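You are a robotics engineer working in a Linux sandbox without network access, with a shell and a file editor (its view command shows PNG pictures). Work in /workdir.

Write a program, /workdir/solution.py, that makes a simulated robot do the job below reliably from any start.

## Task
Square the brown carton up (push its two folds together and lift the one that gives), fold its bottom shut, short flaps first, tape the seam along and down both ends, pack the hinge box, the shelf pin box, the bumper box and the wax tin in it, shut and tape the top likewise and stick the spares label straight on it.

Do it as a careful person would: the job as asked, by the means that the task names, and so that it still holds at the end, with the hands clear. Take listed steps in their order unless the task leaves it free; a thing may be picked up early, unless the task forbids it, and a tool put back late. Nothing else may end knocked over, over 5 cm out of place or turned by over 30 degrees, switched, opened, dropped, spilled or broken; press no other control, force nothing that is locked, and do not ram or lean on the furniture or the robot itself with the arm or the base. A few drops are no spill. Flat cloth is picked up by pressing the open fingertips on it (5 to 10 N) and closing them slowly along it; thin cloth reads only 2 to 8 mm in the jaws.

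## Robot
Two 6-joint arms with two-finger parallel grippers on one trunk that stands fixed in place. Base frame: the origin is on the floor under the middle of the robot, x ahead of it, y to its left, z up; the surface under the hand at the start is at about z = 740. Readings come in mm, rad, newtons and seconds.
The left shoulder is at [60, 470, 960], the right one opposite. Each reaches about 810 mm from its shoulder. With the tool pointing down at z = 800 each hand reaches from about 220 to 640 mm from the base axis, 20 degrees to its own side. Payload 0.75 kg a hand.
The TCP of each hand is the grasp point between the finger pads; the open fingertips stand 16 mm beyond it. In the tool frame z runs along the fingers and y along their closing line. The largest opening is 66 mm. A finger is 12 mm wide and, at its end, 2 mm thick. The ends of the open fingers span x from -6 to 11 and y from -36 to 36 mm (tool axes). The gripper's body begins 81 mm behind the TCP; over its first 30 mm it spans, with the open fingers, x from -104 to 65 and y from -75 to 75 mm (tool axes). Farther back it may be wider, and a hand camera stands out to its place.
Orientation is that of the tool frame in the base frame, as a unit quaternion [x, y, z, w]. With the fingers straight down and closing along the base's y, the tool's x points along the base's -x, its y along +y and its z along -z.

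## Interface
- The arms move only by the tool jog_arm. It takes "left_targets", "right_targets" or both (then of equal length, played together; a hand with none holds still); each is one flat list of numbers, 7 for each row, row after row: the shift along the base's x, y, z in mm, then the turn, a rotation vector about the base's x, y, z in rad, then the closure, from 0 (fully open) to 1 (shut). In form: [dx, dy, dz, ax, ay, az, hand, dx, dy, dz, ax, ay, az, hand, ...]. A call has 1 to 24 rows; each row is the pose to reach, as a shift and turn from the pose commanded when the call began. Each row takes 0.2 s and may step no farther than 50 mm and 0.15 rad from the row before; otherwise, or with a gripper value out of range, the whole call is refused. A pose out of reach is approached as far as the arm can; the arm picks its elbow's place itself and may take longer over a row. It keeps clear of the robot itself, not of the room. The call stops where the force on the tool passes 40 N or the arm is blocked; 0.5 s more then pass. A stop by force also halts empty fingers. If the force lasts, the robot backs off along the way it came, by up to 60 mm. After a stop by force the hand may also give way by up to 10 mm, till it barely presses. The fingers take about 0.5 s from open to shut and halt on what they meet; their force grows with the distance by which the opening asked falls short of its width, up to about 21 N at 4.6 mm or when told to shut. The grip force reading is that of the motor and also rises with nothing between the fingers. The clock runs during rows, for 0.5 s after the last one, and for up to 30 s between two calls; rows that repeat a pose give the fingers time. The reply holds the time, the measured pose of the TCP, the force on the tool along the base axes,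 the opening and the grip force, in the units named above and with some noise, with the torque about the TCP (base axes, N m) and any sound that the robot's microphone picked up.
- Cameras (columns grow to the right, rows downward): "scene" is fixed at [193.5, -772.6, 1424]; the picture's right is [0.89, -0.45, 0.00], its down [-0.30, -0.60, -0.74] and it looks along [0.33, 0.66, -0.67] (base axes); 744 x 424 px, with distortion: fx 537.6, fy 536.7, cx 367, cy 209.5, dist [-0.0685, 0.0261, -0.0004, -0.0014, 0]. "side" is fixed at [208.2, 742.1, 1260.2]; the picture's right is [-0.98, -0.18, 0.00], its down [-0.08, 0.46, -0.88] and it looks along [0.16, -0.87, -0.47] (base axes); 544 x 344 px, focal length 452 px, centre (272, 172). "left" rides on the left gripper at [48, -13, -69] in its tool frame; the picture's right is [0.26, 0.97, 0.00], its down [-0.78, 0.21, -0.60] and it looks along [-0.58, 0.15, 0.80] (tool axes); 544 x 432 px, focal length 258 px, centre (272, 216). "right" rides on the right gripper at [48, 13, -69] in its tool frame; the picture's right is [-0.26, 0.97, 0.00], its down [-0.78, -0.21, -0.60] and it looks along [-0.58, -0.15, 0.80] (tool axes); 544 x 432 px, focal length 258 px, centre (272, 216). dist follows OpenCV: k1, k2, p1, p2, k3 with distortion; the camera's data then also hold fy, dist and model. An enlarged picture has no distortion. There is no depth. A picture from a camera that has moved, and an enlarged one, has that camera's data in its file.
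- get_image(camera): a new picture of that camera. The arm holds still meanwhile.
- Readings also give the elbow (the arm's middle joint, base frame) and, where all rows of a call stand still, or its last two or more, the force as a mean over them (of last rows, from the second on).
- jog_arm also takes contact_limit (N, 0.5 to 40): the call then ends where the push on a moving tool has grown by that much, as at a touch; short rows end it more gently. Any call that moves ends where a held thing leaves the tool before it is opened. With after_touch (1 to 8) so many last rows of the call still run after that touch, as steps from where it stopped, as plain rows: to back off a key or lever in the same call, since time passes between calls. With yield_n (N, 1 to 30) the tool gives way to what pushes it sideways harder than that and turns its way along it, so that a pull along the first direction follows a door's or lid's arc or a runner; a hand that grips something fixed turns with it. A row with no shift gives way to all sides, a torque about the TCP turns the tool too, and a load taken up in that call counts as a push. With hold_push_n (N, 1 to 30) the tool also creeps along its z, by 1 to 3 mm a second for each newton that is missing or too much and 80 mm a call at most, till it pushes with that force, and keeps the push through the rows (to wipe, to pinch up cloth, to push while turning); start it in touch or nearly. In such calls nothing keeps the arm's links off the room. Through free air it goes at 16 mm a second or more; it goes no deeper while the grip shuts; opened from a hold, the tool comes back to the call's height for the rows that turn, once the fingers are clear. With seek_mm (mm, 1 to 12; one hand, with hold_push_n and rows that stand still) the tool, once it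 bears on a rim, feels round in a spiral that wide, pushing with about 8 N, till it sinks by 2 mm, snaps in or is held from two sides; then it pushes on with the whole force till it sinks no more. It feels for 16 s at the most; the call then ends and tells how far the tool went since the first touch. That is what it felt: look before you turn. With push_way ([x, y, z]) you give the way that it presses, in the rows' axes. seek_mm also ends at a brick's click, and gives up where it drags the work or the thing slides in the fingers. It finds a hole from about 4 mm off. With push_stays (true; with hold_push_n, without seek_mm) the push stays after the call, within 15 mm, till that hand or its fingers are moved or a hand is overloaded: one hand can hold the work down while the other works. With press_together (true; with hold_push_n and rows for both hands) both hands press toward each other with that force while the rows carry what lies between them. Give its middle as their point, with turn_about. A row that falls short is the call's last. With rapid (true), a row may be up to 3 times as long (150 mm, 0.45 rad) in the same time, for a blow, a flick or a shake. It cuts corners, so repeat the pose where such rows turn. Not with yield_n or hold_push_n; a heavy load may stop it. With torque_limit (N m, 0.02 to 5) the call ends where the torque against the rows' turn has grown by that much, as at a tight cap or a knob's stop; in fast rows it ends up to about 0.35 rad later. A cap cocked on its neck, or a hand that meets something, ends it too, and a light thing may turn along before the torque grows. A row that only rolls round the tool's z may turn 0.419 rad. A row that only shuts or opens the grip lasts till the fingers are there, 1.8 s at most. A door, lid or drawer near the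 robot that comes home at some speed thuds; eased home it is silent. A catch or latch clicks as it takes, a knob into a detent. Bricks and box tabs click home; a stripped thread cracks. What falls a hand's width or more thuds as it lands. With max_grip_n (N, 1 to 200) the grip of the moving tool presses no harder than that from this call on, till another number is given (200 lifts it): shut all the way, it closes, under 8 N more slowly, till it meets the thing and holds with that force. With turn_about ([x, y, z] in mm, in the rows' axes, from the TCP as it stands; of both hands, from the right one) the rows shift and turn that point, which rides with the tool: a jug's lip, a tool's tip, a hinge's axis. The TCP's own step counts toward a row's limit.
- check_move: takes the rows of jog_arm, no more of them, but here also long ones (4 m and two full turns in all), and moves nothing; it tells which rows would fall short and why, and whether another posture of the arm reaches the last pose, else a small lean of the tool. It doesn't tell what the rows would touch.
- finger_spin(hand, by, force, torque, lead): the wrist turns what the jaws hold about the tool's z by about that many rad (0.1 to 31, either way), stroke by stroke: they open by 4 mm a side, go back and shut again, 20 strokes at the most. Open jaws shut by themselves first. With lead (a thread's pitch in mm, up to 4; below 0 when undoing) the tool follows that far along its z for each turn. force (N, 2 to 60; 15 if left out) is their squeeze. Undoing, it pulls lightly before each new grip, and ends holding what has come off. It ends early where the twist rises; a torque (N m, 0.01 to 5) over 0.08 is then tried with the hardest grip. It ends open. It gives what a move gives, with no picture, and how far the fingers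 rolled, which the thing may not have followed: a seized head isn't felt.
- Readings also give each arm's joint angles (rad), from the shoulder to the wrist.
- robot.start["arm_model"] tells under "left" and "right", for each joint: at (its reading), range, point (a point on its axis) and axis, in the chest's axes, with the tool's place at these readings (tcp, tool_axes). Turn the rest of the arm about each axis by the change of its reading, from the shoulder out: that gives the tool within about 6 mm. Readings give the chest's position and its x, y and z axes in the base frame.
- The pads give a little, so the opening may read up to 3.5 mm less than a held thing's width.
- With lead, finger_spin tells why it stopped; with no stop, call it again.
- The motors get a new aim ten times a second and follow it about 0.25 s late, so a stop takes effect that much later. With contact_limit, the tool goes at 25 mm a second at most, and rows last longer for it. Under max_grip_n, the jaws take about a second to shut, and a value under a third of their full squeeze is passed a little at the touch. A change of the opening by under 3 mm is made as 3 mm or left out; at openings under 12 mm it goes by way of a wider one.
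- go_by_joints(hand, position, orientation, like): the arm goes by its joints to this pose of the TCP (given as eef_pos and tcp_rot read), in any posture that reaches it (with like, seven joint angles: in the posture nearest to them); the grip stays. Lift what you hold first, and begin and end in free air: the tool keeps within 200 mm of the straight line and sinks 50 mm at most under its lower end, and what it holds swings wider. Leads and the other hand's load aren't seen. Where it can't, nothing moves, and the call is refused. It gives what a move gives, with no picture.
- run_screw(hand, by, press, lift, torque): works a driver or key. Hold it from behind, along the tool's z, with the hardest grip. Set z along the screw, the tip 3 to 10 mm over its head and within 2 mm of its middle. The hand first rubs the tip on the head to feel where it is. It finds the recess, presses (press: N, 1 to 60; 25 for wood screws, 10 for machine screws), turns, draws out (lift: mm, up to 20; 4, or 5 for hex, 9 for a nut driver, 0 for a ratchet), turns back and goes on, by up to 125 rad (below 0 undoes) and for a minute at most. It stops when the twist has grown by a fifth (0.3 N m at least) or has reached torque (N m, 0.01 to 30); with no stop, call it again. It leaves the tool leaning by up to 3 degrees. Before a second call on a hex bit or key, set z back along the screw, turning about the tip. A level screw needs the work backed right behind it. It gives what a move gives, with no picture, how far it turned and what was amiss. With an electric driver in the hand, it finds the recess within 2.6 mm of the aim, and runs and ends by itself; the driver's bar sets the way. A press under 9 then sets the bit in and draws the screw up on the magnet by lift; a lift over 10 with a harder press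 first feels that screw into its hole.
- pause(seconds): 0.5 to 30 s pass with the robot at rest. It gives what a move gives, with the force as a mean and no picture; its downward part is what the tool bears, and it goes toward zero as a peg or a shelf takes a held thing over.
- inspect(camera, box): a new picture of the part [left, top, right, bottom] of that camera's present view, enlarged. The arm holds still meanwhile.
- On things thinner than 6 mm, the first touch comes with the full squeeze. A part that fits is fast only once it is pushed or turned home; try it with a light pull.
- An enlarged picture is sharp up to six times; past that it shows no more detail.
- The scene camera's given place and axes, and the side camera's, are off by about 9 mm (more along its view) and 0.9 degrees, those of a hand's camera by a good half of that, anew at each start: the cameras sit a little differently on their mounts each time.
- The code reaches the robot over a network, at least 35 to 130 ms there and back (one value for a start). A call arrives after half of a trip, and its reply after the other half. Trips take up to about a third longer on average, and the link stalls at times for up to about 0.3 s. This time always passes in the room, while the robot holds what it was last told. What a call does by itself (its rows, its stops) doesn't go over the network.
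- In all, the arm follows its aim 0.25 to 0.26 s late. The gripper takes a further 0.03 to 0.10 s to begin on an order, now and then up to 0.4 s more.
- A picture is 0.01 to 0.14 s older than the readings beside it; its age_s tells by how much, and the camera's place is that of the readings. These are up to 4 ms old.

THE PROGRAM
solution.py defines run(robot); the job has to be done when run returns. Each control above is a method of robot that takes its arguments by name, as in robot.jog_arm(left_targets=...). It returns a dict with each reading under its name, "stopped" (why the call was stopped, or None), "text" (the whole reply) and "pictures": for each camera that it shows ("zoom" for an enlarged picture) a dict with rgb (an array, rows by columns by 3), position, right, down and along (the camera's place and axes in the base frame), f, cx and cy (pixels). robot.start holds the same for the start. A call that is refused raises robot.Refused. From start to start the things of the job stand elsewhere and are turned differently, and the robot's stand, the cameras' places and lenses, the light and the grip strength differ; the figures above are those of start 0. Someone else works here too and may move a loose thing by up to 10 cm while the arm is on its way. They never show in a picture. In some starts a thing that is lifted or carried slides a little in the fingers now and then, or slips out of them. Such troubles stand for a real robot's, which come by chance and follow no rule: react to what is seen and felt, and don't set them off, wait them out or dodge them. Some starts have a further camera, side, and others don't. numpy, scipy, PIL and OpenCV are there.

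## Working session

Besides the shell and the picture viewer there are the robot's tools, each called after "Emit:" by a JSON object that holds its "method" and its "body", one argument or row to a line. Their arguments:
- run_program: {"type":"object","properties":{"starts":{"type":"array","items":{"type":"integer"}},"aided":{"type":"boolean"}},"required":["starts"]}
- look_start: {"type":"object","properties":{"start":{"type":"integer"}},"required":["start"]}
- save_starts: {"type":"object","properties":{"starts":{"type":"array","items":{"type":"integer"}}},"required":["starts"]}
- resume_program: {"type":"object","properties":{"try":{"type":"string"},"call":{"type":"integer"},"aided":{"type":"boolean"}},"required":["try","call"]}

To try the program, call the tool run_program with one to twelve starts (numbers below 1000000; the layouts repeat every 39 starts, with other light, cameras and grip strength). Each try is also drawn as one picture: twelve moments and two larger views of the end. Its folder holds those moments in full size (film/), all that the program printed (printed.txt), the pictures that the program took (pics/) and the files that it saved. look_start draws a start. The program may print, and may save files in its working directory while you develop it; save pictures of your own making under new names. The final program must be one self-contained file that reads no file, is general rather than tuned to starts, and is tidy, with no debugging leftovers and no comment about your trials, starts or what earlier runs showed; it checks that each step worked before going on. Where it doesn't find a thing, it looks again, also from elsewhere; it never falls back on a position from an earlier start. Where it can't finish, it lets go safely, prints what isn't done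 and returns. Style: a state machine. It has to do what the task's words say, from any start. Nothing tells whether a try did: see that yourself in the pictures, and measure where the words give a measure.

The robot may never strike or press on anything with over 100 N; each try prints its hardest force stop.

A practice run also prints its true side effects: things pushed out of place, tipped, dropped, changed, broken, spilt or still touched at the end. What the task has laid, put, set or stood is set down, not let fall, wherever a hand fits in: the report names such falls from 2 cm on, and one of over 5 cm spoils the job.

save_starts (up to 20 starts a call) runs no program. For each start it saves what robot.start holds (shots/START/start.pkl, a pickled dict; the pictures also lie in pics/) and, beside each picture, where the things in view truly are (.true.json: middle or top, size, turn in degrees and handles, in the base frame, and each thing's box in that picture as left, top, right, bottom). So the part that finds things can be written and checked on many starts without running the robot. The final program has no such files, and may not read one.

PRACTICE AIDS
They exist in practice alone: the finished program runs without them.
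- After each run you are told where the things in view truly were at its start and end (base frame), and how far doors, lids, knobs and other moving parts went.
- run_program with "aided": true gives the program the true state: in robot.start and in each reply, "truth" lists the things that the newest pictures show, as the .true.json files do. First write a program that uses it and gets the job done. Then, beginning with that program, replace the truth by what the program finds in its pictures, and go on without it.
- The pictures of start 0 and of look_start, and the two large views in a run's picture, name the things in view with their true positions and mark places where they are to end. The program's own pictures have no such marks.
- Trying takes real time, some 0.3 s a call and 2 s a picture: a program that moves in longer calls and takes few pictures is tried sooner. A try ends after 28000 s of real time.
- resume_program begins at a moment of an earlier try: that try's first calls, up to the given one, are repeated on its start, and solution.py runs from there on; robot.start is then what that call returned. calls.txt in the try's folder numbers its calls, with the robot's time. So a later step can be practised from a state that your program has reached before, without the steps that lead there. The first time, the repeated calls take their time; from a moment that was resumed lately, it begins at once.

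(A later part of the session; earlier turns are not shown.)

```bash
cd /workdir; wc -l src/*.py; cat src/a_core.py src/b_vision.py
```

```text
   379 src/a_core.py
   276 src/b_vision.py
   332 src/c_world.py
   132 src/d_worker.py
   257 src/e_prepare.py
   348 src/f_erect.py
   129 src/g_close.py
   144 src/h_tape.py
   104 src/i_pack.py
   124 src/j_label.py
   132 src/z_job.py
  2357 total
import copy
import itertools
from collections import Counter, namedtuple
from contextlib import suppress

import cv2
import numpy as np
from scipy.spatial.transform import Rotation

LEFT, RIGHT = "left", "right"
HANDS = (LEFT, RIGHT)
SIDE = {LEFT: 1, RIGHT: -1}
TABLE = 740.0


class Failure(Exception):
    """A step did not work."""


class Stopped(Failure):
    """The robot ended a move by itself: it met something, or lost what it held."""


# ------------------------------------------------------------------ geometry

def vec(*values):
    return np.array(values, float)


EX, EY, EZ = np.eye(3)
ZERO = np.zeros(3)
DOWN = np.diag([-1.0, 1.0, -1.0])


def unit(v):
    return np.asarray(v, float) / np.linalg.norm(v)


def turn(rotvec):
    return cv2.Rodrigues(np.asarray(rotvec, float))[0]


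def turn_of(matrix):
    return Rotation.from_matrix(matrix).as_rotvec()


def rx(degrees):
    return turn(EX * np.radians(degrees))


def ry(degrees):
    return turn(EY * np.radians(degrees))


def rz(degrees):
    return turn(EZ * np.radians(degrees))


def frame(z, y):
    """Axes with this z and a y as near as can be to the given one."""
    z = unit(z)
    y = unit(y - z * np.dot(y, z))
    return np.column_stack([np.cross(y, z), y, z])


def heading(v):
    return np.degrees(np.arctan2(v[1], v[0]))


def wrap(angle, period=2 * np.pi):
    return (angle + period / 2) % period - period / 2


def blend(a, b, k):
    """The pose at the share k of the way from pose a to pose b."""
    return a[0] + k * (b[0] - a[0]), turn(k * turn_of(b[1] @ a[1].T)) @ a[1]


def apart(a, b):
    """Distance and angle between two poses."""
    return np.linalg.norm(a[0] - b[0]), np.arccos(np.clip((np.trace(a[1].T @ b[1]) - 1) / 2, -1, 1))


def dense(way):
    """A way of poses with more poses in between."""
    poses = way[:1]
    for a, b in zip(way, way[1:]):
        distance, angle = apart(a, b)
        poses += [blend(a, b, k) for k in np.linspace(0, 1, 2 + int(max(distance / 35, angle / 0.25)))[1:]]
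    return poses


def shifted(pose, shift):
    return pose[0] + shift, pose[1]


def lean(back, degrees):
    """Tool axes that lean from upright toward a level direction, with the camera underneath."""
    return frame(-EZ - np.tan(np.radians(degrees)) * back, np.cross(back, EZ))


def tip_at(point, R, x=10.0, y=0.0):
    """The pose with these axes that brings a point of the fingertips' plane to a place."""
    return point - R @ vec(x, y, 16), R


def eye(target, distance, azimuth, tilt, roll=0):
    """The pose from which a hand's camera sees a target from this side, past the fingertips."""
    sight = lean(rz(azimuth) @ EX, tilt) @ rz(roll)
    R = sight @ ry(22)
    return target - distance * sight[:, 2] - R @ vec(48, 0, -69), R


def held(pose, hold):
    """Where the hand is if a thing has this pose; hold is the hand's pose in the thing's frame."""
    return pose[0] + pose[1] @ hold[0], pose[1] @ hold[1]


def closure(opening):
    return float(np.clip(1 - opening / 66, 0, 1))


def inverse(pose):
    return -pose[1].T @ pose[0], pose[1].T


# ---------------------------------------------------------------------- arms

class Arm:
    """Kinematics, calibration and servo model of one arm.

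    Joint vectors are motor readings. The robot's rows refer to the nominal
    chain; `pose` and `solve` refer to the calibrated one."""

    UPPER, FORE, HAND = np.hypot(60, 300), 300.0, 199.7
    LIMITS = np.array([[-3.05, -1.81, 0.55, -3.05, -1.83, -3.05], [3.05, 1.22, 3.0, 3.05, 2.19, 3.05]])
    STIFFNESS = vec(65, 400, 400, 70, 120, 50)
    SAG = vec(0, 0.0023, 0.0023, 0.013, 0.009, 0.006)
    STICTION = vec(0.004, 0.009, 0.007, 0.004, 0.002, 0.004)
    TOOL = np.array([[0.0, 0, 1], [0, 1, 0], [-1, 0, 0]])

    def __init__(self, hand):
        self.hand = hand
        self.sense = -SIDE[hand]
        self.shoulder = vec(60, 470 * SIDE[hand], 960)
        self.errors = np.zeros(18)  # joint offsets, base shift and tilt, camera shift and tilt
        self.q = self.command = self.goal = None
        self.slip = np.zeros(6)
        self.grip = 0.0
        self.load = ZERO
        self.carried = np.zeros((0, 3))  # points on what the hand holds
        self.table_tone = None

    @property
    def aim(self):
        return self.pose(self.goal)

    def unload(self):
        self.load, self.carried = ZERO, np.zeros((0, 3))

    def chain(self, q):
        """Nominal TCP, tool axes, and each joint's point and axis."""
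        s = self.sense
        points, axes, at, R = [], [], self.shoulder, np.eye(3)
        links = ((s * EZ, q[0], ZERO), (EY, q[1], vec(60, 0, 300)), (EY, q[2] - np.pi / 2, self.FORE * EX),
                 (s * EX, q[3], ZERO), (EY, q[4], ZERO), (s * EX, q[5], self.HAND * EX))
        for axis, angle, link in links:
            points.append(at)
            axes.append(R @ axis)
            R = R @ turn(axis * angle)
            at = at + R @ link
        return at, R @ self.TOOL, np.array(points), np.array(axes)

    def pose(self, q=None, errors=None):
        e = self.errors if errors is None else errors
        p, R = self.chain((self.q if q is None else q) + e[:6])[:2]
        tilt = turn(e[9:12])
        return self.shoulder + e[6:9] + tilt @ (p - self.shoulder), tilt @ R

    def solutions(self, p, R):
        """The two wrist postures for a pose; none if it is out of reach."""
        tilt = turn(self.errors[9:12])
        R = tilt.T @ R
        w = tilt.T @ (p - self.shoulder - self.errors[6:9]) - R[:, 2] * self.HAND
        cos_elbow = (w @ w - self.UPPER ** 2 - self.FORE ** 2) / (2 * self.UPPER * self.FORE)
        if abs(cos_elbow) > 1:
            return []
        elbow, bend, waist = np.arccos(cos_elbow), np.arctan2(60, 300), np.arctan2(w[1], w[0])
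        lift = (np.arctan2(np.hypot(w[0], w[1]), w[2]) - bend
                - np.arctan2(self.FORE * np.sin(elbow), self.UPPER + self.FORE * np.cos(elbow)))
        M = (turn(EZ * waist) @ turn(EY * (lift + elbow + bend - np.pi / 2))).T @ R @ self.TOOL.T
        s = self.sense
        return [wrap(vec(s * waist, lift, elbow + bend, s * np.arctan2(k * M[1, 0], -k * M[2, 0]),
                         k * np.arccos(np.clip(M[0, 0], -1, 1)), s * np.arctan2(k * M[0, 1], k * M[0, 2]))
                     - self.errors[:6]) for k in (1, -1)]

    def track(self, poses, q):
        """Joint angles along poses, going on from q without a jump; None if out of reach."""
        out = []
        for p, R in poses:
            options = [q + wrap(s - q) for s in self.solutions(p, R)]
            if not options:
                return None
            q = min(options, key=lambda s: np.abs(s - q).sum())
            out.append(q)
        return np.array(out)

    def margin(self, Q):
        """How far a joint track stays from the joint limits and from the straight wrist."""
        if Q is None:
            return -9.0
        Q = np.atleast_2d(Q)
        return min((Q - self.LIMITS[0]).min(), (self.LIMITS[1] - Q).min(), np.abs(Q[:, 4]).min() - 0.1)

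    def between(self, postures):
        """A joint track through postures, in steps that fit into a row each."""
        track = [postures[0]]
        for a, b in zip(postures, postures[1:]):
            poses = [self.chain(q)[:2] for q in np.linspace(a, b, 7)]
            rows = max(6 * max(d / 42, angle / 0.135) for d, angle in map(apart, poses, poses[1:]))
            track += list(np.linspace(a, b, int(max(rows, np.abs(b - a).max() / 0.2)) + 2)[1:])
        return np.array(track)

    def lead(self, q, force=ZERO):
        """How far the command must run ahead of q against gravity and friction, and to exert a force."""
        p, R, points, axes = self.chain(q)
        elbow, wrist = points[2], points[3]
        masses = ((0.8, (self.shoulder + elbow) / 2, 2), (0.9, (elbow + wrist) / 2, 3), (0.3, wrist, 3),
                  (0.75, p + R @ vec(-15, 0, -110), 6))
        weight = sum(9.81e-3 * m * np.cross(axes, c - points)[:, 2] * (np.arange(6) < n) for m, c, n in masses)
        push = np.cross(axes, p - points) @ (force + self.load) / 1000
        return self.SAG * weight + self.STICTION * self.slip + push / self.STIFFNESS


class Rig:
    """The robot in the calibrated frame."""

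    def __init__(self, robot):
        self.robot = robot
        self.arms = {h: Arm(h) for h in HANDS}
        self.reply = None
        self.read(robot.start)
        for arm in self.arms.values():
            self.rebase(arm)

    def read(self, reply):
        if "left_joint angles" not in reply:
            return reply
        self.reply = reply
        for h, arm in self.arms.items():
            arm.q = np.delete(np.array(reply[h + "_joint angles"], float), 2)
        return reply

    @staticmethod
    def rebase(arm):
        """The hand is free: what it was told follows from where it is."""
        arm.command = arm.q + arm.lead(arm.q)
        arm.goal = arm.q

    def pose(self, hand):
        return self.arms[hand].pose()

    def force(self, hand):
        return np.array(self.reply[hand + "_wrist_force"], float)

    def opening(self, hand):
        return self.reply[hand + "_opening"]

    def play(self, commands, **options):
        """Send joint commands, equally many for each hand."""
        poses = {h: [self.arms[h].chain(q)[:2] for q in [self.arms[h].command, *Q]] for h, Q in commands.items()}
        limit = 2.9 if options.get("rapid") else 0.97
        rows = {h: [] for h in commands}
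        for i in range(len(next(iter(commands.values())))):
            gaps = [apart(P[i], P[i + 1]) for P in poses.values()]
            n = max(1, int(np.ceil(max(max(d / 50, a / 0.15) for d, a in gaps) / limit)))
            for h, P in poses.items():
                rows[h] += [blend(P[i], P[i + 1], k / n) for k in range(1, n + 1)]
        origin = {h: P[0] for h, P in poses.items()}
        for first in range(0, len(next(iter(rows.values()))), 24):
            targets = {}
            for h, P in rows.items():
                p0, R0 = origin[h]
                part = P[first:first + 24]
                targets[h + "_targets"] = [float(x) for p, R in part
                                           for x in (*(p - p0), *turn_of(R @ R0.T), self.arms[h].grip)]
                origin[h] = part[-1]
            stopped = self.read(self.robot.jog_arm(**targets, **options))["stopped"]
            if stopped:
                for h in commands:
                    self.arms[h].command = self.arms[h].goal = self.arms[h].q
                raise Stopped(stopped)
        for h, Q in commands.items():
            self.arms[h].command = Q[-1]

    def follow(self, tracks, forces=None, free=True, rest=1, **options):
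        """Run joint tracks. forces: what each hand is to exert, one vector or one for each point of its track."""
        commands = {}
        for h, Q in tracks.items():
            arm = self.arms[h]
            F = np.broadcast_to((forces or {}).get(h, ZERO), (len(Q), 3))
            last, out = arm.goal if forces and h in forces else arm.q, []
            for q, f in zip(Q, F):
                arm.slip, last = np.clip(arm.slip + (q - last) / 0.002, -1, 1), q
                out.append(q + arm.lead(q, f))
            commands[h] = out + out[-1:] * rest
        self.play(commands, **options)
        for h, Q in tracks.items():
            if free and not forces:
                self.rebase(self.arms[h])
            self.arms[h].goal = Q[-1]

    def move(self, ways, step=35.0, forces=None, **options):
        """Move in straight lines through waypoints (pose lists of equal length), the hands in step.

        forces: for each hand one vector, or one for the start and one for each waypoint."""
        ways = {h: [self.arms[h].aim, *way] for h, way in ways.items()}
        shares = []
        for i in range(len(next(iter(ways.values()))) - 1):
            gaps = [apart(way[i], way[i + 1]) for way in ways.values()]
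            n = max(1, int(np.ceil(max(max(d / step, a / min(0.13, step / 150)) for d, a in gaps))))
            shares += [(i, k / n) for k in range(1, n + 1)]
        tracks, pushes = {}, {}
        for h, way in ways.items():
            arm = self.arms[h]
            tracks[h] = arm.track([blend(way[i], way[i + 1], k) for i, k in shares], arm.q)
            if tracks[h] is None or (tracks[h] < arm.LIMITS[0] - 0.02).any() or (tracks[h] > arm.LIMITS[1] + 0.02).any():
                raise Failure(f"the {h} arm cannot reach {np.round(way[-1][0])}")
            if forces and h in forces:
                F = np.broadcast_to(forces[h], (len(way), 3))
                pushes[h] = np.array([F[i] + k * (F[i + 1] - F[i]) for i, k in shares])
        self.follow(tracks, pushes, **options)
        for h in ways.keys() - pushes.keys():
            if apart(self.pose(h), ways[h][-1])[0] > 35:
                raise Failure(f"the {h} hand is held up")

    def place(self, goals, within=2.0, tries=2, **options):
        """Bring free hands to poses and correct what is left."""
        for _ in range(tries + 1):
            self.move({h: [goal] for h, goal in goals.items()}, **options)
            gaps = {h: apart(self.pose(h), goal) for h, goal in goals.items()}
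            goals = {h: goal for h, goal in goals.items() if gaps[h][0] > within or gaps[h][1] > within / 100}
            if not goals:
                return

    def lift_off(self, shifts, step=15):
        """Stop pressing, so that nothing is dragged along, and then move the hands by shifts from where they are."""
        for h in shifts:
            self.arms[h].goal = self.arms[h].q
        self.move({h: [shifted(self.pose(h), shift) for shift in (ZERO, *way)] for h, way in shifts.items()}, step)

    def sweep(self, routes):
        """Go by the joints through postures, which is for free air only; a straight wrist is passed in one quick row."""
        for _ in range(3):
            for h, arm in ((h, self.arms[h]) for h in routes):
                route = [arm.q, *routes[h]]
                while flips := [i for i in range(1, len(route)) if route[i - 1][4] * route[i][4] < 0]:
                    before, after = route[flips[0] - 1:flips[0] + 1]
                    near = before + (after - before) * before[4] / (before[4] - after[4])
                    near[4] = 0.21 * np.sign(before[4])
                    self.interpolate({h: [*route[1:flips[0]], near]})
                    self.follow({h: [arm.q - 2 * near[4] * np.eye(6)[4]]}, rapid=True)
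                    route = [after, *route[flips[0]:]]
                routes[h] = route[1:]
            self.interpolate(routes)
            routes = {h: route[-1:] for h, route in routes.items() if np.abs(self.arms[h].q - route[-1]).max() > 0.25}
            if not routes:
                return
        raise Failure("an arm did not get to its posture")

    def interpolate(self, routes):
        tracks = {h: self.arms[h].between([self.arms[h].q, *route])[1:] for h, route in routes.items()}
        rows = max(map(len, tracks.values()))
        self.follow({h: Q[np.minimum(np.arange(rows), len(Q) - 1)] for h, Q in tracks.items()})

    def grip(self, closures, **options):
        for h, closure in closures.items():
            self.arms[h].grip = closure
        self.play({h: [self.arms[h].command] * 2 for h in closures}, **options)


# ------------------------------------------------------------------ pictures

def corners(*spans):
    """The corners of the box with these spans along x, y and z."""
    return np.array(list(itertools.product(*spans)), float)


def drum(x, y, radius, heights):
    """Points round an upright cylinder."""
    return np.array([(x + radius * np.cos(a), y + radius * np.sin(a), z)
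                     for a in np.linspace(0, 2 * np.pi, 24, endpoint=False) for z in heights])


def finger(opening, side):
    """Points that enclose one finger, in the tool frame."""
    inner = side * opening / 2
    return np.vstack([corners((-3, 10), (inner, inner + side * 3), (16,)),
                      corners((-36, 25), (inner, inner + side * 38), (-62,))])


SHADES = (  # colour, and the mean and spread of warmth and of distance from green, against the table's
    ("table", (0.03, 0.0), (0.11, 0.04)), ("grey", (0.01, 0.165), (0.09, 0.04)), ("card", (0.35, 0.14), (0.09, 0.045)),
    ("tape", (0.8, 0.07), (0.13, 0.08)), ("tape", (1.22, -0.02), (0.15, 0.07)),
    ("yellow", (1.15, -0.5), (0.3, 0.15)), ("yellow", (0.55, -0.17), (0.13, 0.06)),
    ("blue", (-0.55, 0.17), (0.13, 0.09)), ("red", (0.55, 0.72), (0.2, 0.15)), ("green", (-0.02, -0.4), (0.15, 0.08)))


class View:
    """A picture of a hand camera, placed by the arm's calibration."""

    def __init__(self, arm, picture, opening):
        self.arm, self.q, self.opening = arm, arm.q, opening
        self.rgb, self.f, self.centre = picture["rgb"], picture["f"], vec(picture["cx"], picture["cy"]) - 0.5
        p, R = arm.chain(arm.q)[:2]
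        axes = Rotation.from_matrix(np.column_stack([picture[k] for k in ("right", "down", "along")])).as_matrix()
        self.mount = R.T @ (picture["position"] - p), R.T @ axes
        self.settle()

    def placed(self, errors):
        p, R = self.arm.pose(self.q, errors)
        return p + R @ (self.mount[0] + errors[12:15]), R @ turn(errors[15:18]) @ self.mount[1]

    def settle(self):
        """Take the arm's present calibration over."""
        self.at, self.axes = self.placed(self.arm.errors)
        self.shares, self.known = None, {}
        p, R = self.arm.pose(self.q)
        self.hidden = cv2.dilate(self.paint([p + finger(self.opening, s) @ R.T for s in (1, -1)]), np.ones((15, 15))) > 0

    def project(self, points):
        local = (points - self.at) @ self.axes
        return self.centre + self.f * local[..., :2] / np.maximum(local[..., 2:], 5)

    def rays(self, pixels):
        """Unit directions in the camera's own axes."""
        local = np.insert((pixels - self.centre) / self.f, 2, 1, axis=-1)
        return local / np.linalg.norm(local, axis=-1, keepdims=True)

    def outlines(self, solids):
        """The outlines of convex solids, as far as they are in front of the camera, in sixteenths of a pixel."""
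        for points in solids:
            depth = (points - self.at) @ self.axes[:, 2] - 10
            if depth.max() <= 0:
                continue
            if depth.min() < 0:
                near, far = points[depth <= 0], points[depth > 0, None]
                share = depth[depth > 0, None] / (depth[depth > 0, None] - depth[depth <= 0])
                points = np.vstack([far[:, 0], (far + share[..., None] * (near - far)).reshape(-1, 3)])
            yield cv2.convexHull((self.project(points) * 16).round().astype(np.int32))

    def paint(self, solids):
        """A mask of what these convex solids cover."""
        mask = np.zeros(self.rgb.shape[:2], np.uint8)
        for outline in self.outlines(solids):
            cv2.fillConvexPoly(mask, outline, 1, shift=4)
        return mask

    def tones(self):
        """For each pixel: how warm it is, how far from green, and how bright, all as logarithms."""
        r, g, b = np.moveaxis(np.log(cv2.GaussianBlur(self.rgb.astype(np.float32), (0, 0), 0.8) + 6), 2, 0)
        return np.dstack([0.6 * (r - g) - 0.8 * (b - g), 0.8 * (r - g) + 0.6 * (b - g), (r + g + b) / 3])

    def evidence(self, own, maybe=()):
        """1 where a pixel has one of the own colours, -1 where it has not, 0 where that tells nothing."""
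        if self.shares is None:
            tones = self.tones() - self.arm.table_tone
            cost = np.array([(((tones[..., :2] - mean) / spread) ** 2).sum(2) for _, mean, spread in SHADES], np.float32)
            odds, self.shares = np.exp((cost.min(0) - cost) / 2), {}
            for (colour, *_), share in zip(SHADES, (odds / odds.sum(0)).astype(np.float16)):
                self.shares[colour] = self.shares.get(colour, 0) + share
            grey, bright = self.shares.pop("grey"), np.clip(tones[..., 2] / 0.2 + 0.5, 0, 1)
            self.shares.update(white=grey * bright, dark=grey * (1 - bright))
            self.lit = np.clip((tones[..., 2] + 1.9) / 0.4, 0, 1) * ~self.hidden
        if (own, maybe) not in self.known:
            plus, zero = (sum(self.shares[c].astype(np.float32) for c in group) for group in (own, maybe))
            self.known[own, maybe] = ((2 * plus + zero - 1) * self.lit).astype(np.float32)
        return self.known[own, maybe]

    def total(self, solids, image):
        """The sum of an image over what the solids cover."""
        outlines = list(self.outlines(solids))
        if not outlines:
            return 0.0
        points = np.vstack(outlines)[:, 0] // 16
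        low = np.maximum(points.min(0) - 1, 0)
        part = image[low[1]:max(points[:, 1].max() + 2, 0), low[0]:max(points[:, 0].max() + 2, 0)]
        if not part.size:
            return 0.0
        mask = np.zeros(part.shape, np.uint8)
        for outline in outlines:
            cv2.fillConvexPoly(mask, outline - low * 16, 1, shift=4)
        return cv2.mean(part, mask)[0] * cv2.countNonZero(mask)

    def from_above(self, image, grid):
        """An image of this view resampled at a grid of points; zero where they are not seen."""
        pixels = self.project(grid).astype(np.float32)
        pixels[(grid - self.at) @ self.axes[:, 2] < 50] = -99
        return cv2.remap(image, pixels, None, cv2.INTER_LINEAR)


def level_grid(xs, ys, z):
    return np.dstack([*np.meshgrid(xs, ys, indexing="ij"), np.full((len(xs), len(ys)), z)])


# --------------------------------------------------------------- calibration

def features(view):
    """Pixels and descriptors of features, found in the picture as it is and as seen from above."""
    sift, pitch = cv2.SIFT_create(contrastThreshold=0.012), 0.8
    grey, clear = cv2.cvtColor(view.rgb, cv2.COLOR_RGB2GRAY), (~view.hidden).astype(np.uint8)
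    grid = level_grid(np.arange(200, 820, pitch), np.arange(-600, 400, pitch), TABLE + 10)
    near = np.linalg.norm(grid - view.at, axis=2) < 600
    pixels, descriptors = [], []
    for flat in (False, True):
        image, mask = grey, clear
        if flat:
            image, mask = view.from_above(grey, grid), cv2.erode(view.from_above(clear, grid) * near, np.ones((9, 9)))
        points, found = sift.detectAndCompute(image, mask)
        if points:
            spots = np.array([point.pt for point in points]) - 0.25
            pixels.append(view.project(grid[0, 0] + pitch * spots[:, ::-1] @ np.eye(2, 3)) if flat else spots)
            descriptors.append(np.sqrt(found / found.sum(1, keepdims=True)))
    return (np.vstack(pixels), np.vstack(descriptors)) if pixels else None


def matches(views):
    """Features seen twice: the two views' numbers and the two pixels of each."""
    found, rows = [features(view) for view in views], []
    for i, j in itertools.combinations([k for k, f in enumerate(found) if f and len(f[0]) > 20], 2):
        likeness = found[i][1] @ found[j][1].T
        best = likeness.argmax(1)
        second, first = (1 - np.partition(likeness, -2, 1)[:, -2:]).T
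        keep = (first < 0.64 * second) & (likeness.argmax(0)[best] == np.arange(len(best)))
        a, b = found[i][0][keep], found[j][0][best[keep]]
        if len(a) >= 12:
            flat = [(u - views[k].centre) / views[k].f for k, u in ((i, a), (j, b))]
            fits = cv2.findEssentialMat(*flat, np.eye(3), cv2.RANSAC, 0.999, 1.5 / views[i].f)[1]
            if fits is not None and fits.sum() >= 12:
                rows += [(i, j, *u, *v) for u, v, ok in zip(a, b, fits.ravel()) if ok]
    rows = np.array(rows).reshape(-1, 6)
    return rows[:, :2].astype(int), rows[:, 2:].reshape(-1, 2, 2)


def calibrate(views):
    """Find the errors of both arms from what their cameras saw twice; returns the points seen."""
    pairs, pixels = matches(views)
    if len(pairs) < 600:
        raise Failure("the cameras see too little to calibrate the arms")
    spread = np.repeat([0.012, 0.05, 2.5, 0.009, 6.0, 0.011], 3)
    rays, owners = views[0].rays(pixels), [HANDS.index(view.arm.hand) for view in views]

    def sights(x):
        errors = x.reshape(2, -1) * spread
        at, axes = map(np.array, zip(*[view.placed(errors[k]) for view, k in zip(views, owners)]))
        return at[pairs], np.einsum("nkij,nkj->nki", axes[pairs], rays)

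    def misses(x):
        at, way = sights(x)
        base = at[:, 1] - at[:, 0]
        return (views[0].f * (np.cross(way[:, 0], way[:, 1]) * base).sum(1)
                / np.linalg.norm(np.cross(base[:, None], way), axis=(1, 2)))

    x = np.zeros(36)
    for scale in (30, 20, 20, 10, 10, 5, 5, 3, 2, 2, 1, 1, 1, 0.7, 0.7):
        miss = misses(x)
        slopes = np.array([misses(x + 1e-4 * d) - miss for d in np.eye(36)]) / 1e-4
        weights = 0.5 / (1 + (miss / scale) ** 2) ** 2 / scale ** 2
        x = x - np.linalg.solve(slopes * weights @ slopes.T + np.eye(36), slopes @ (weights * miss) + x)
    good = np.abs(misses(x)) < 1
    if good.mean() < 0.5:
        raise Failure("the calibration of the arms does not fit the pictures")
    for view, k in zip(views, owners):
        view.arm.errors = x.reshape(2, -1)[k] * spread
        view.settle()
    at, way = (a[good] for a in sights(x))
    wide = (way[:, 0] * way[:, 1]).sum(1) < np.cos(0.3)
    across = np.eye(3) - way[wide, :, :, None] * way[wide, :, None, :]
    return np.linalg.solve(across.sum(1), np.einsum("nkij,nkj->ni", across, at[wide])[..., None])[..., 0]


def table_tone(views):
    """The colour of the table as this camera renders it."""
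    patch = [corners((260, 600), (-550, 300), (TABLE,))]
    tones = np.vstack([view.tones()[(view.paint(patch) > 0) & ~view.hidden][::7] for view in views])
    tone = vec(0.03, -0.16, 0)
    for _ in range(5):
        tone = np.median(tones[(np.abs(tones - tone)[:, :2] < (0.2, 0.06)).all(1)], axis=0)
    return tone.astype(np.float32)


# ------------------------------------------------------------ finding things

def placed(solids, x, y, yaw, z=TABLE):
    """Solids given about their foot, put at a place."""
    R = rz(yaw)
    return [vec(x, y, z) + points @ R.T for points in solids]


def climb(score, start, steps, rounds=5):
    """Pattern search for the top of a score; the steps halve in each round."""
    x, steps = np.array(start, float), np.array(steps, float)
    best = score(x)
    for _ in range(rounds):
        for _ in range(12):
            before = x
            for step in np.diag(steps)[steps > 0]:
                for trial in (x + step, x - step):
                    if (value := score(trial)) > best:
                        x, best = trial, value
                        break
            if x is before:
                break
            if (value := score(2 * x - before)) > best:
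                x, best = 2 * x - before, value
        steps = steps / 2
    return x, best


def fit(views, shape, colours, starts, steps, rounds=5, backdrop=None, inertia=0):
    """The values for which shape(*values) covers the colours best, and how well it does, from -1 to 1.

    With a backdrop, only the pixels in front of that solid count.
    inertia: how many pixels it takes to draw a value one unit away from the first start."""
    images = [view.evidence(*colours) * (1 if backdrop is None else view.paint([backdrop])) for view in views]

    def score(values):
        solids = shape(*values)
        return sum(view.total(solids, image) for view, image in zip(views, images)) - (inertia * np.abs(values - expected)).sum()

    expected = vec(*starts[0])
    starts = sorted(np.array(starts, float), key=score, reverse=True)[:3]
    rough = max((climb(score, start, steps, 2) for start in starts), key=lambda result: result[1])[0]
    values, best = climb(score, rough, np.array(steps) / 4, rounds - 2)
    seen = sum(view.total(shape(*values), np.abs(image)) for view, image in zip(views, images))
    return values, best / max(seen, 150)


def likely_places(views, solids, colours, yaws, region):
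    """For each yaw, the place within the region where the top of a thing matches the pictures best."""
    pitch, top = 4.0, max(points[:, 2].max() for points in solids)
    grid = level_grid(np.arange(60, 860, pitch), np.arange(-860, 620, pitch), TABLE + top)
    plan = sum(view.from_above(view.evidence(*colours), grid) for view in views)
    plan /= 0.5 + sum(view.from_above(np.abs(view.evidence(*colours)), grid) for view in views)
    allowed = region(grid[..., :2])
    reach = int(max(np.hypot(*points[:, :2].T).max() for points in solids) / pitch) + 1
    places = []
    for yaw in yaws:
        kernel = np.zeros((2 * reach + 1,) * 2, np.float32)
        for points in solids:
            outline = ((points @ rz(yaw).T)[:, 1::-1] / pitch + reach).round().astype(np.int32)
            cv2.fillConvexPoly(kernel, cv2.convexHull(outline), 1)
        match = np.where(allowed, cv2.filter2D(plan, -1, kernel, borderType=cv2.BORDER_CONSTANT), -np.inf)
        places.append((*grid.reshape(-1, 3)[match.argmax(), :2], yaw))
    return places
```

```bash
cd /workdir; cat src/c_world.py
```

```text
# --------------------------------------------------------------------- world

class Box(namedtuple("Box", "centre axes half")):
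    SIGNS = corners((-1, 1), (-1, 1), (-1, 1))

    @classmethod
    def spanning(cls, *spans):
        low, high = np.array(spans, float).T
        return cls((low + high) / 2, np.eye(3), (high - low) / 2)

    def moved(self, p, R):
        return Box(p + R @ self.centre, R @ self.axes, self.half)

    def points(self, pitch=None):
        """The corners, or points all over the faces."""
        signs = self.SIGNS
        if pitch:
            signs = corners(*[np.linspace(-1, 1, 2 + int(2 * h / pitch)) for h in self.half])
            signs = signs[np.abs(signs).max(1) == 1]
        return self.centre + (signs * self.half) @ self.axes.T


def distances(points, boxes):
    """How far each point is from the nearest box, up to 80 mm; below zero inside one."""
    nearest = np.full(points.shape[:-1], 80.0)
    cloud = points.reshape(-1, 3)
    low, high = cloud.min(0) - 80, cloud.max(0) + 80
    for box in boxes:
        extent = np.abs(box.axes) @ box.half
        if (box.centre + extent < low).any() or (box.centre - extent > high).any():
            continue
        out = np.abs((points - box.centre) @ box.axes) - box.half
        nearest = np.minimum(nearest, np.linalg.norm(np.maximum(out, 0), axis=-1) + np.minimum(out.max(-1), 0))
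    return nearest


TRUNK = Box.spanning((-200, 184), (-560, 560), (0, 833))
TOP = Box.spanning((100, 1000), (-1200, 600), (0, TABLE))
HAND_BODY = np.vstack([Box.spanning(*spans).points(22) for spans in (
    ((-35, 35), (-75, 75), (-97, -72)), ((38, 64), (-34, 34), (-94, -68)),
    ((-115, -40), (-21, 21), (-132, -88)), ((-38, 38), (-38, 38), (-180, -97)))])


def finger_points(opening):
    """Points on the fingers, in the tool frame."""
    return np.array([(x, side * (opening / 2 + y), z) for side in (1, -1) for z in np.linspace(16, -60, 7)
                     for x in (-3 - 0.36 * (16 - z), 10 + 0.16 * (16 - z)) for y in (0, 3 + 0.36 * (16 - z))])


class Table:
    """The outline of the table top."""

    def __init__(self, views):
        grid = level_grid(np.arange(188, 900, 4.0), np.arange(-900, 620, 4.0), TABLE)
        votes = sum(view.from_above(np.maximum(view.evidence(("table",)), 0), grid) for view in views)
        mask = cv2.morphologyEx((votes > 0.9).astype(np.uint8), cv2.MORPH_OPEN, np.ones((5, 5)))
        _, labels, stats, _ = cv2.connectedComponentsWithStats(mask)
        cells = grid[(mask > 0) & (stats[labels, cv2.CC_STAT_AREA] > 400)]
        if len(cells) < 3000:
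            raise Failure("the table was not found")
        self.outline = cv2.convexHull(cells[:, :2].astype(np.float32))[:, 0].astype(float)
        self.top = np.insert(self.outline, 2, TABLE, axis=1)
        self.front = np.arange(188, 400.0)[np.argmax(self.inside(corners(np.arange(188, 400), (-150,))) > 0)]

    def inside(self, points):
        """How far points lie inside the outline."""
        sides = np.roll(self.outline, -1, 0) - self.outline
        normals = sides[:, ::-1] * (-1, 1) / np.linalg.norm(sides, axis=1, keepdims=True)
        return (points[..., :2] @ normals.T - (self.outline * normals).sum(1)).min(-1)


class Thing:
    """A rigid thing that stands on the table: what shows of it in which colours, and the room it takes."""

    def __init__(self, name, solids, colours, bulk, yaws, area):
        self.name, self.solids, self.colours, self.bulk, self.yaws = name, solids, colours, bulk, yaws
        self.area = np.array(area, float).T
        self.place, self.foot = None, TABLE

    def pose(self, place=None):
        """Where it is, or how it would stand on the table at a place."""
        x, y, yaw = self.place if place is None else place
        return vec(x, y, self.foot if place is None else TABLE), rz(yaw)

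    def boxes(self, place=None):
        return [box.moved(*self.pose(place)) for box in self.bulk]

    def shape(self, x, y, yaw):
        return placed(self.solids, x, y, yaw, self.foot)

    def refit(self, views, starts=None):
        """Take the place over that these views show near the known one, if they show the thing well."""
        place, quality = fit(views, self.shape, self.colours, starts or [self.place], (5, 5, 6 * (len(self.yaws) > 1)))
        if quality > 0.35:
            self.place = place
        return quality > 0.35

    def search(self, views, table, near=None):
        """Find the thing anywhere in its part of the table, or so near to where it was."""
        low, high = (self.place[:2] - near, self.place[:2] + near) if near else self.area

        def region(points):
            return (table.inside(points) > 0) & ((points >= low) & (points <= high)).all(-1)

        self.foot = TABLE
        return self.refit(views, likely_places(views, self.solids, self.colours, self.yaws, region))


class Good(Thing):
    """One of the things to pack; its long side is its x."""

    def __init__(self, name, colour, length, width, height, is_round=False):
        self.size, self.is_round = vec(length, width, height), is_round
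        box = Box(EZ * height / 2, np.eye(3), self.size / 2 - vec(2, 2, 0) * is_round)
        solid = drum(0, 0, width / 2, (0, height)) if is_round else box.points()
        super().__init__(name, [solid], ((colour,), ("white",)), [box], [0] if is_round else range(0, 180, 15),
                         ((180, 720), (-330, 600)))


class Feeder(Thing):
    """The block from which the label stands out toward the robot."""

    def __init__(self):
        super().__init__("label feeder", [corners((-59, 59), (-60, 60), (0, 73))], (("dark",), ("white",)),
                         [Box.spanning((-59, 59), (-60, 60), (0, 75)), Box.spanning((-92, -55), (-46, 46), (66, 84))],
                         range(-45, 46, 15), ((440, 760), (-160, 320)))

    def refit(self, views, starts=None):
        found = super().refit(views, starts)
        if found:
            self.place[2] = wrap(self.place[2] - 4, 90) + 4  # its outline is square
        return found


class Label(Thing):
    """The label. Its x points away from the end by which it is taken."""

    HEIGHT = 75.0  # on the feeder

    def __init__(self):
        super().__init__("label", [corners((-57, 57), (-38, 38), (self.HEIGHT,))], (("white",), ("dark",)), [],
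                         range(-45, 46, 15), ((400, 760), (-160, 320)))
        self.hold = None  # the pose of the holding hand in its frame
        self.spot, self.stuck = None, False

    def refit_hold(self, views, hand):
        """Take over how the label sits in the jaws of a hand with this pose; False if it is not there."""
        def pinch(x, y, yaw):
            return vec(x - 44, y, 0) + rz(yaw) @ vec(44, 0, 0), rz(yaw)

        def shape(x, y, yaw, droop):
            p, R = held(held(hand, inverse(self.hold)), pinch(x, y, yaw))
            bends = np.radians(droop * vec(0, 0.5, 0.85, 1))
            spine = np.cumsum([vec(-57, 0, 0), *(vec(13, 34, 34, 33) * [np.cos(bends), 0 * bends, -np.sin(bends)]).T], axis=0)
            return [p + (spine[i:i + 2, None] + np.outer((-38, 38), EY)).reshape(-1, 3) @ R.T for i in range(4)]

        values, quality = fit(views, shape, self.colours, corners((0,), (0,), (0,), (0, 15, 30)), (4, 4, 4, 6))
        self.debug = values, quality
        if quality > 0.45:
            self.hold = held(inverse(pinch(*values[:3])), self.hold)
        return quality > 0.45


class Flat(Thing):
    """The carton before it is squared up; its two folds lie at the ends of its y."""

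    def __init__(self):
        wedge = np.vstack([corners((-135, 135), (204,), (0, 7)), corners((-135, 135), (35, -204), (3, 13.5))])
        super().__init__("flat carton", [wedge], (("card",), ("dark",)), [Box.spanning((-137, 137), (-206, 206), (0, 14))],
                         range(-54, 55, 6), ((260, 660), (-520, 60)))


class Gun(Thing):
    """The tape gun. It lies on its side, with its x from the handle to the roller."""

    HANDLE = corners((-149, -23.5), (-28.5, -7.5), (14, 44))
    ROLL = (37.5, 9)
    GRIP, ROLLER, NOSE = vec(-52, -18, 26), vec(141.5, -50.5, 29), vec(153.5, -50.5, 0)
    HOLD = vec(-58, -18, 17, 49)

    def __init__(self):
        bulk = [Box.spanning((-153, -20), (-30, -7), (0, 46)), Box.spanning((-30, 154), (-63, -10), (0, 58)),
                *(Box(vec(*self.ROLL, 29), rz(a), vec(54, 22, 29)) for a in range(0, 180, 45))]
        super().__init__("tape gun", [self.HANDLE, drum(*self.ROLL, 36.5, (54,))], (("red",), ()), bulk,
                         range(0, 360, 10), ((220, 720), (-800, -250)))
        self.home, self.astray = None, False  # astray: the robot has left it elsewhere than at its home
        self.hold = None  # while it is held: where the jaws are on it, and how far it has swung down in them

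    def hand(self, hold=None):
        """The pose of the holding hand in the gun's frame."""
        *point, swing = self.hold if hold is None else hold
        return vec(*point), ry(-swing) @ rz(180) @ DOWN

    def refit_hold(self, view):
        """Take over how the gun sits in the jaws from the holding hand's view, if that shows it well.

        The swing shows only faintly, so it is drawn toward the one that the gun was given."""
        handle, both = view.evidence(("red",), ("dark",)), view.evidence(("red", "tape"), ("dark", "card"))
        roll = drum(*self.ROLL, 54, (5, 53))

        def shape(hold):
            p, R = held(view.arm.pose(view.q), inverse(self.hand(hold)))
            return [p + points @ R.T for points in (self.HANDLE, roll)]

        def score(hold):
            return view.total(shape(hold)[:1], handle) + view.total(shape(hold), both) - 100 * abs(hold[3] - self.HOLD[3])

        starts = [vec(*self.hold[:3], swing) for swing in (self.HOLD[3], self.hold[3], 20, 40, 60)]
        hold = climb(score, max(starts, key=score), (4, 1, 4, 4))[0]
        if view.total(shape(hold)[:1], handle) > 0.6 * view.total(shape(hold)[:1], np.abs(handle)) + 500:
            self.hold = hold


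class Carton:
    """The carton as four walls and eight flaps.

    Its frame lies in the middle of the walls, y along the long ones and z toward the end that is worked on.
    Lying, that end faces the robot. Flap angles run from 0, in line with the wall, to 90, shut."""

    HALF = vec(87, 122, 50.5)  # to the middle of the board
    BOARD, FLAP, SHORT_HINGE = 3.5, 85.0, 46.0
    COLOURS = (("card",), ("dark", "tape"))
    PIECES = ([(-124, z) for z in (-41, -26, -11)] + [(y, 0) for y in range(-110, 111, 20)]
              + [(124, z) for z in (-11, -26, -41)])

    def __init__(self):
        self.place = None
        self.lying, self.floored = True, False  # floored: the other end is shut
        self.shear = 90.0  # the angle between the walls
        self.short, self.long = np.zeros(2), np.zeros(2)  # left and right; far and near
        self.credit = np.zeros(len(self.PIECES))  # from 1 on, a piece counts as taped even if it does not look so

    @property
    def across(self):
        """Whether it stands with its seam pointing at the robot."""
        return self.place is not None and self.place[2] < -45

    def pose(self, place=None, shear=None):
        x, y, yaw = self.place if place is None else place
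        if self.lying:
            return vec(x, y, TABLE + 2 + 87 * np.sin(np.radians(shear or self.shear))), rz(yaw) @ ry(-90)
        return vec(x, y, TABLE + (52.5 if self.floored else 136)), rz(yaw)

    def point(self, x, y, z):
        p, R = self.pose()
        return p + R @ vec(x, y, z)

    def boxes(self, place=None, shear=None, flaps=None):
        across = rz((shear or self.shear) - 90)[:, 0]
        upper = [*self.long, *self.short] if flaps is None else flaps
        walls = [(s * 87 * across, s * EY, 122, 50.5) for s in (1, -1)]
        walls += [(s * 122 * EY, -s * across, 87, self.SHORT_HINGE) for s in (1, -1)]
        boxes = []
        for (middle, along, reach, hinge), angle in zip(walls, np.radians(upper)):
            out = np.cross(along, EZ)
            boxes.append(Box(middle, np.column_stack([along, EZ, out]), vec(reach + 1, 50.5, 1.75)))
            for end, bend in ((1, angle), (-1, np.pi / 2 * self.floored)):
                way = end * np.cos(bend) * EZ - np.sin(bend) * out
                boxes.append(Box(middle + end * hinge * EZ + way * self.FLAP / 2,
                                 np.column_stack([along, way, np.cross(along, way)]), vec(reach - 2, self.FLAP / 2, 1.75)))
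        pose = self.pose(place, shear)
        return [box.moved(*pose) for box in boxes]

    def taped(self, views, end=1):
        """For each piece of the tape's way over an end, from the right wall over the seam to the left wall:
        whether it looks warmer than the card on both sides of it."""
        axes, marks = self.pose()[1], np.zeros(len(self.PIECES), bool)
        for view in views:
            warmth, shown = view.tones()[..., 0], (~view.hidden).astype(np.float32)
            for i, (y, z) in enumerate(self.PIECES):
                normal, along = (np.sign(y) * axes[:, 1], axes[:, 2]) if z else (end * axes[:, 2], axes[:, 1])
                patch = self.point(0, y, end * (52.5 + z)) + corners((-12, 12), (-3, 3)) @ [axes[:, 0], along]
                patches = [[patch + x * axes[:, 0]] for x in (0, -45, 45)]
                areas = [view.total(solids, shown) for solids in patches]
                if unit(view.at - patch[0]) @ normal > 0.3 and min(areas[0], max(areas[1:])) > 8:
                    middle, *sides = (view.total(solids, warmth * shown) / area for solids, area in zip(patches, areas) if area > 8)
                    marks[i] |= middle - np.mean(sides) > 0.11 and middle - max(sides) > 0.05
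        return marks

    def refit(self, views, table):
        """Take over the state near the known one that these views show best.

        Returns how well it accounts for all the card that they show, up to 1."""
        def shape(*values, short=None):
            values = np.clip(values, *limits)
            return [box.points() for box in self.boxes(values[:3], values[3], [*values[4:], *(self.short if short is None else short)])]

        def cover(solids):
            return sum(view.total(solids, image) for view, image in zip(views, images))

        images = [view.evidence(*self.COLOURS) * view.paint([table.top]) for view in views]
        squaring = self.lying and not self.floored
        limits = ((0, -999, self.place[2] - 40, 2 if squaring else 70, -75, -75), (999, 999, self.place[2] + 40, 112, 90, 90))
        starts = [(*(self.place + shift), shear, *self.long) for shift in corners(*[(0, -40, 40, -80, 80)] * 2, (0,))
                  for shear in (self.shear, *[15, 50, 85] * squaring)] + [(*self.place, self.shear, *self.long * 0.6)]
        steps = (8, 8, 4, 4 * (not self.floored), *[8 * (not self.lying)] * 2)
        values = np.clip(fit(views, shape, self.COLOURS, starts, steps, 5, table.top, vec(0, 0, 0, 5, 10, 10))[0], *limits)
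        self.place, self.shear, self.long = values[:3], values[3], values[4:]
        if not self.lying:
            self.place[2] = wrap(self.place[2] + 45, 180) - 45
        if self.long[0] < 70:  # while it is open, the near flap shows only its edge or reaches out beyond the table
            self.long[1] = self.long[0]
        for i in np.flatnonzero(self.short > 60) if self.long[0] < 30 else ():  # do the flaps that were bent in stay there?
            options = [np.where(np.arange(2) == i, angle, self.short) for angle in (0, 30, 60)]
            gains = [cover(shape(*values, short=short)) - cover(shape(*values)) for short in options]
            if max(gains) > 400:
                self.short = options[np.argmax(gains)]
        around = [drum(*self.place[:2], 230, (TABLE, TABLE + 200))]
        return cover(shape(*values)) / max(sum(view.total(around, np.maximum(image, 0)) for view, image in zip(views, images)), 2000)


def level(arms, points, things):
    """Turn and shift both calibrations so that points seen on the tops of things get their known heights."""
    middle, rows, misses = vec(420, -100, TABLE), [], []
    for thing in things:
        p, R = thing.pose()
        local, solid = (points - p) @ R, thing.solids[0]
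        top = np.interp(local[:, 1], (35, 204), (13.5, 7)) if isinstance(thing, Flat) else solid[:, 2].max()
        miss = top - local[:, 2]
        on = (np.abs(local[:, :2]) < solid[:, :2].max(0) - 6).all(1) & (np.abs(miss) < 8)
        for side in (local[:, 1] > 0, local[:, 1] <= 0):
            if (on & side).sum() >= 10:
                x, y = points[on & side, :2].mean(0) - middle[:2]
                rows.append((1, y, -x))
                misses.append(np.median(miss[on & side]))
    priors = np.diag([1 / 4, 1 / 0.006, 1 / 0.006])
    lift, *tilt = np.linalg.lstsq(np.vstack([*rows, priors]), [*misses, 0, 0, 0], rcond=None)[0]
    for arm in arms:
        arm.errors[6:9] += lift * EZ + np.cross([*tilt, 0], arm.shoulder - middle)
        arm.errors[9:11] += tilt
```

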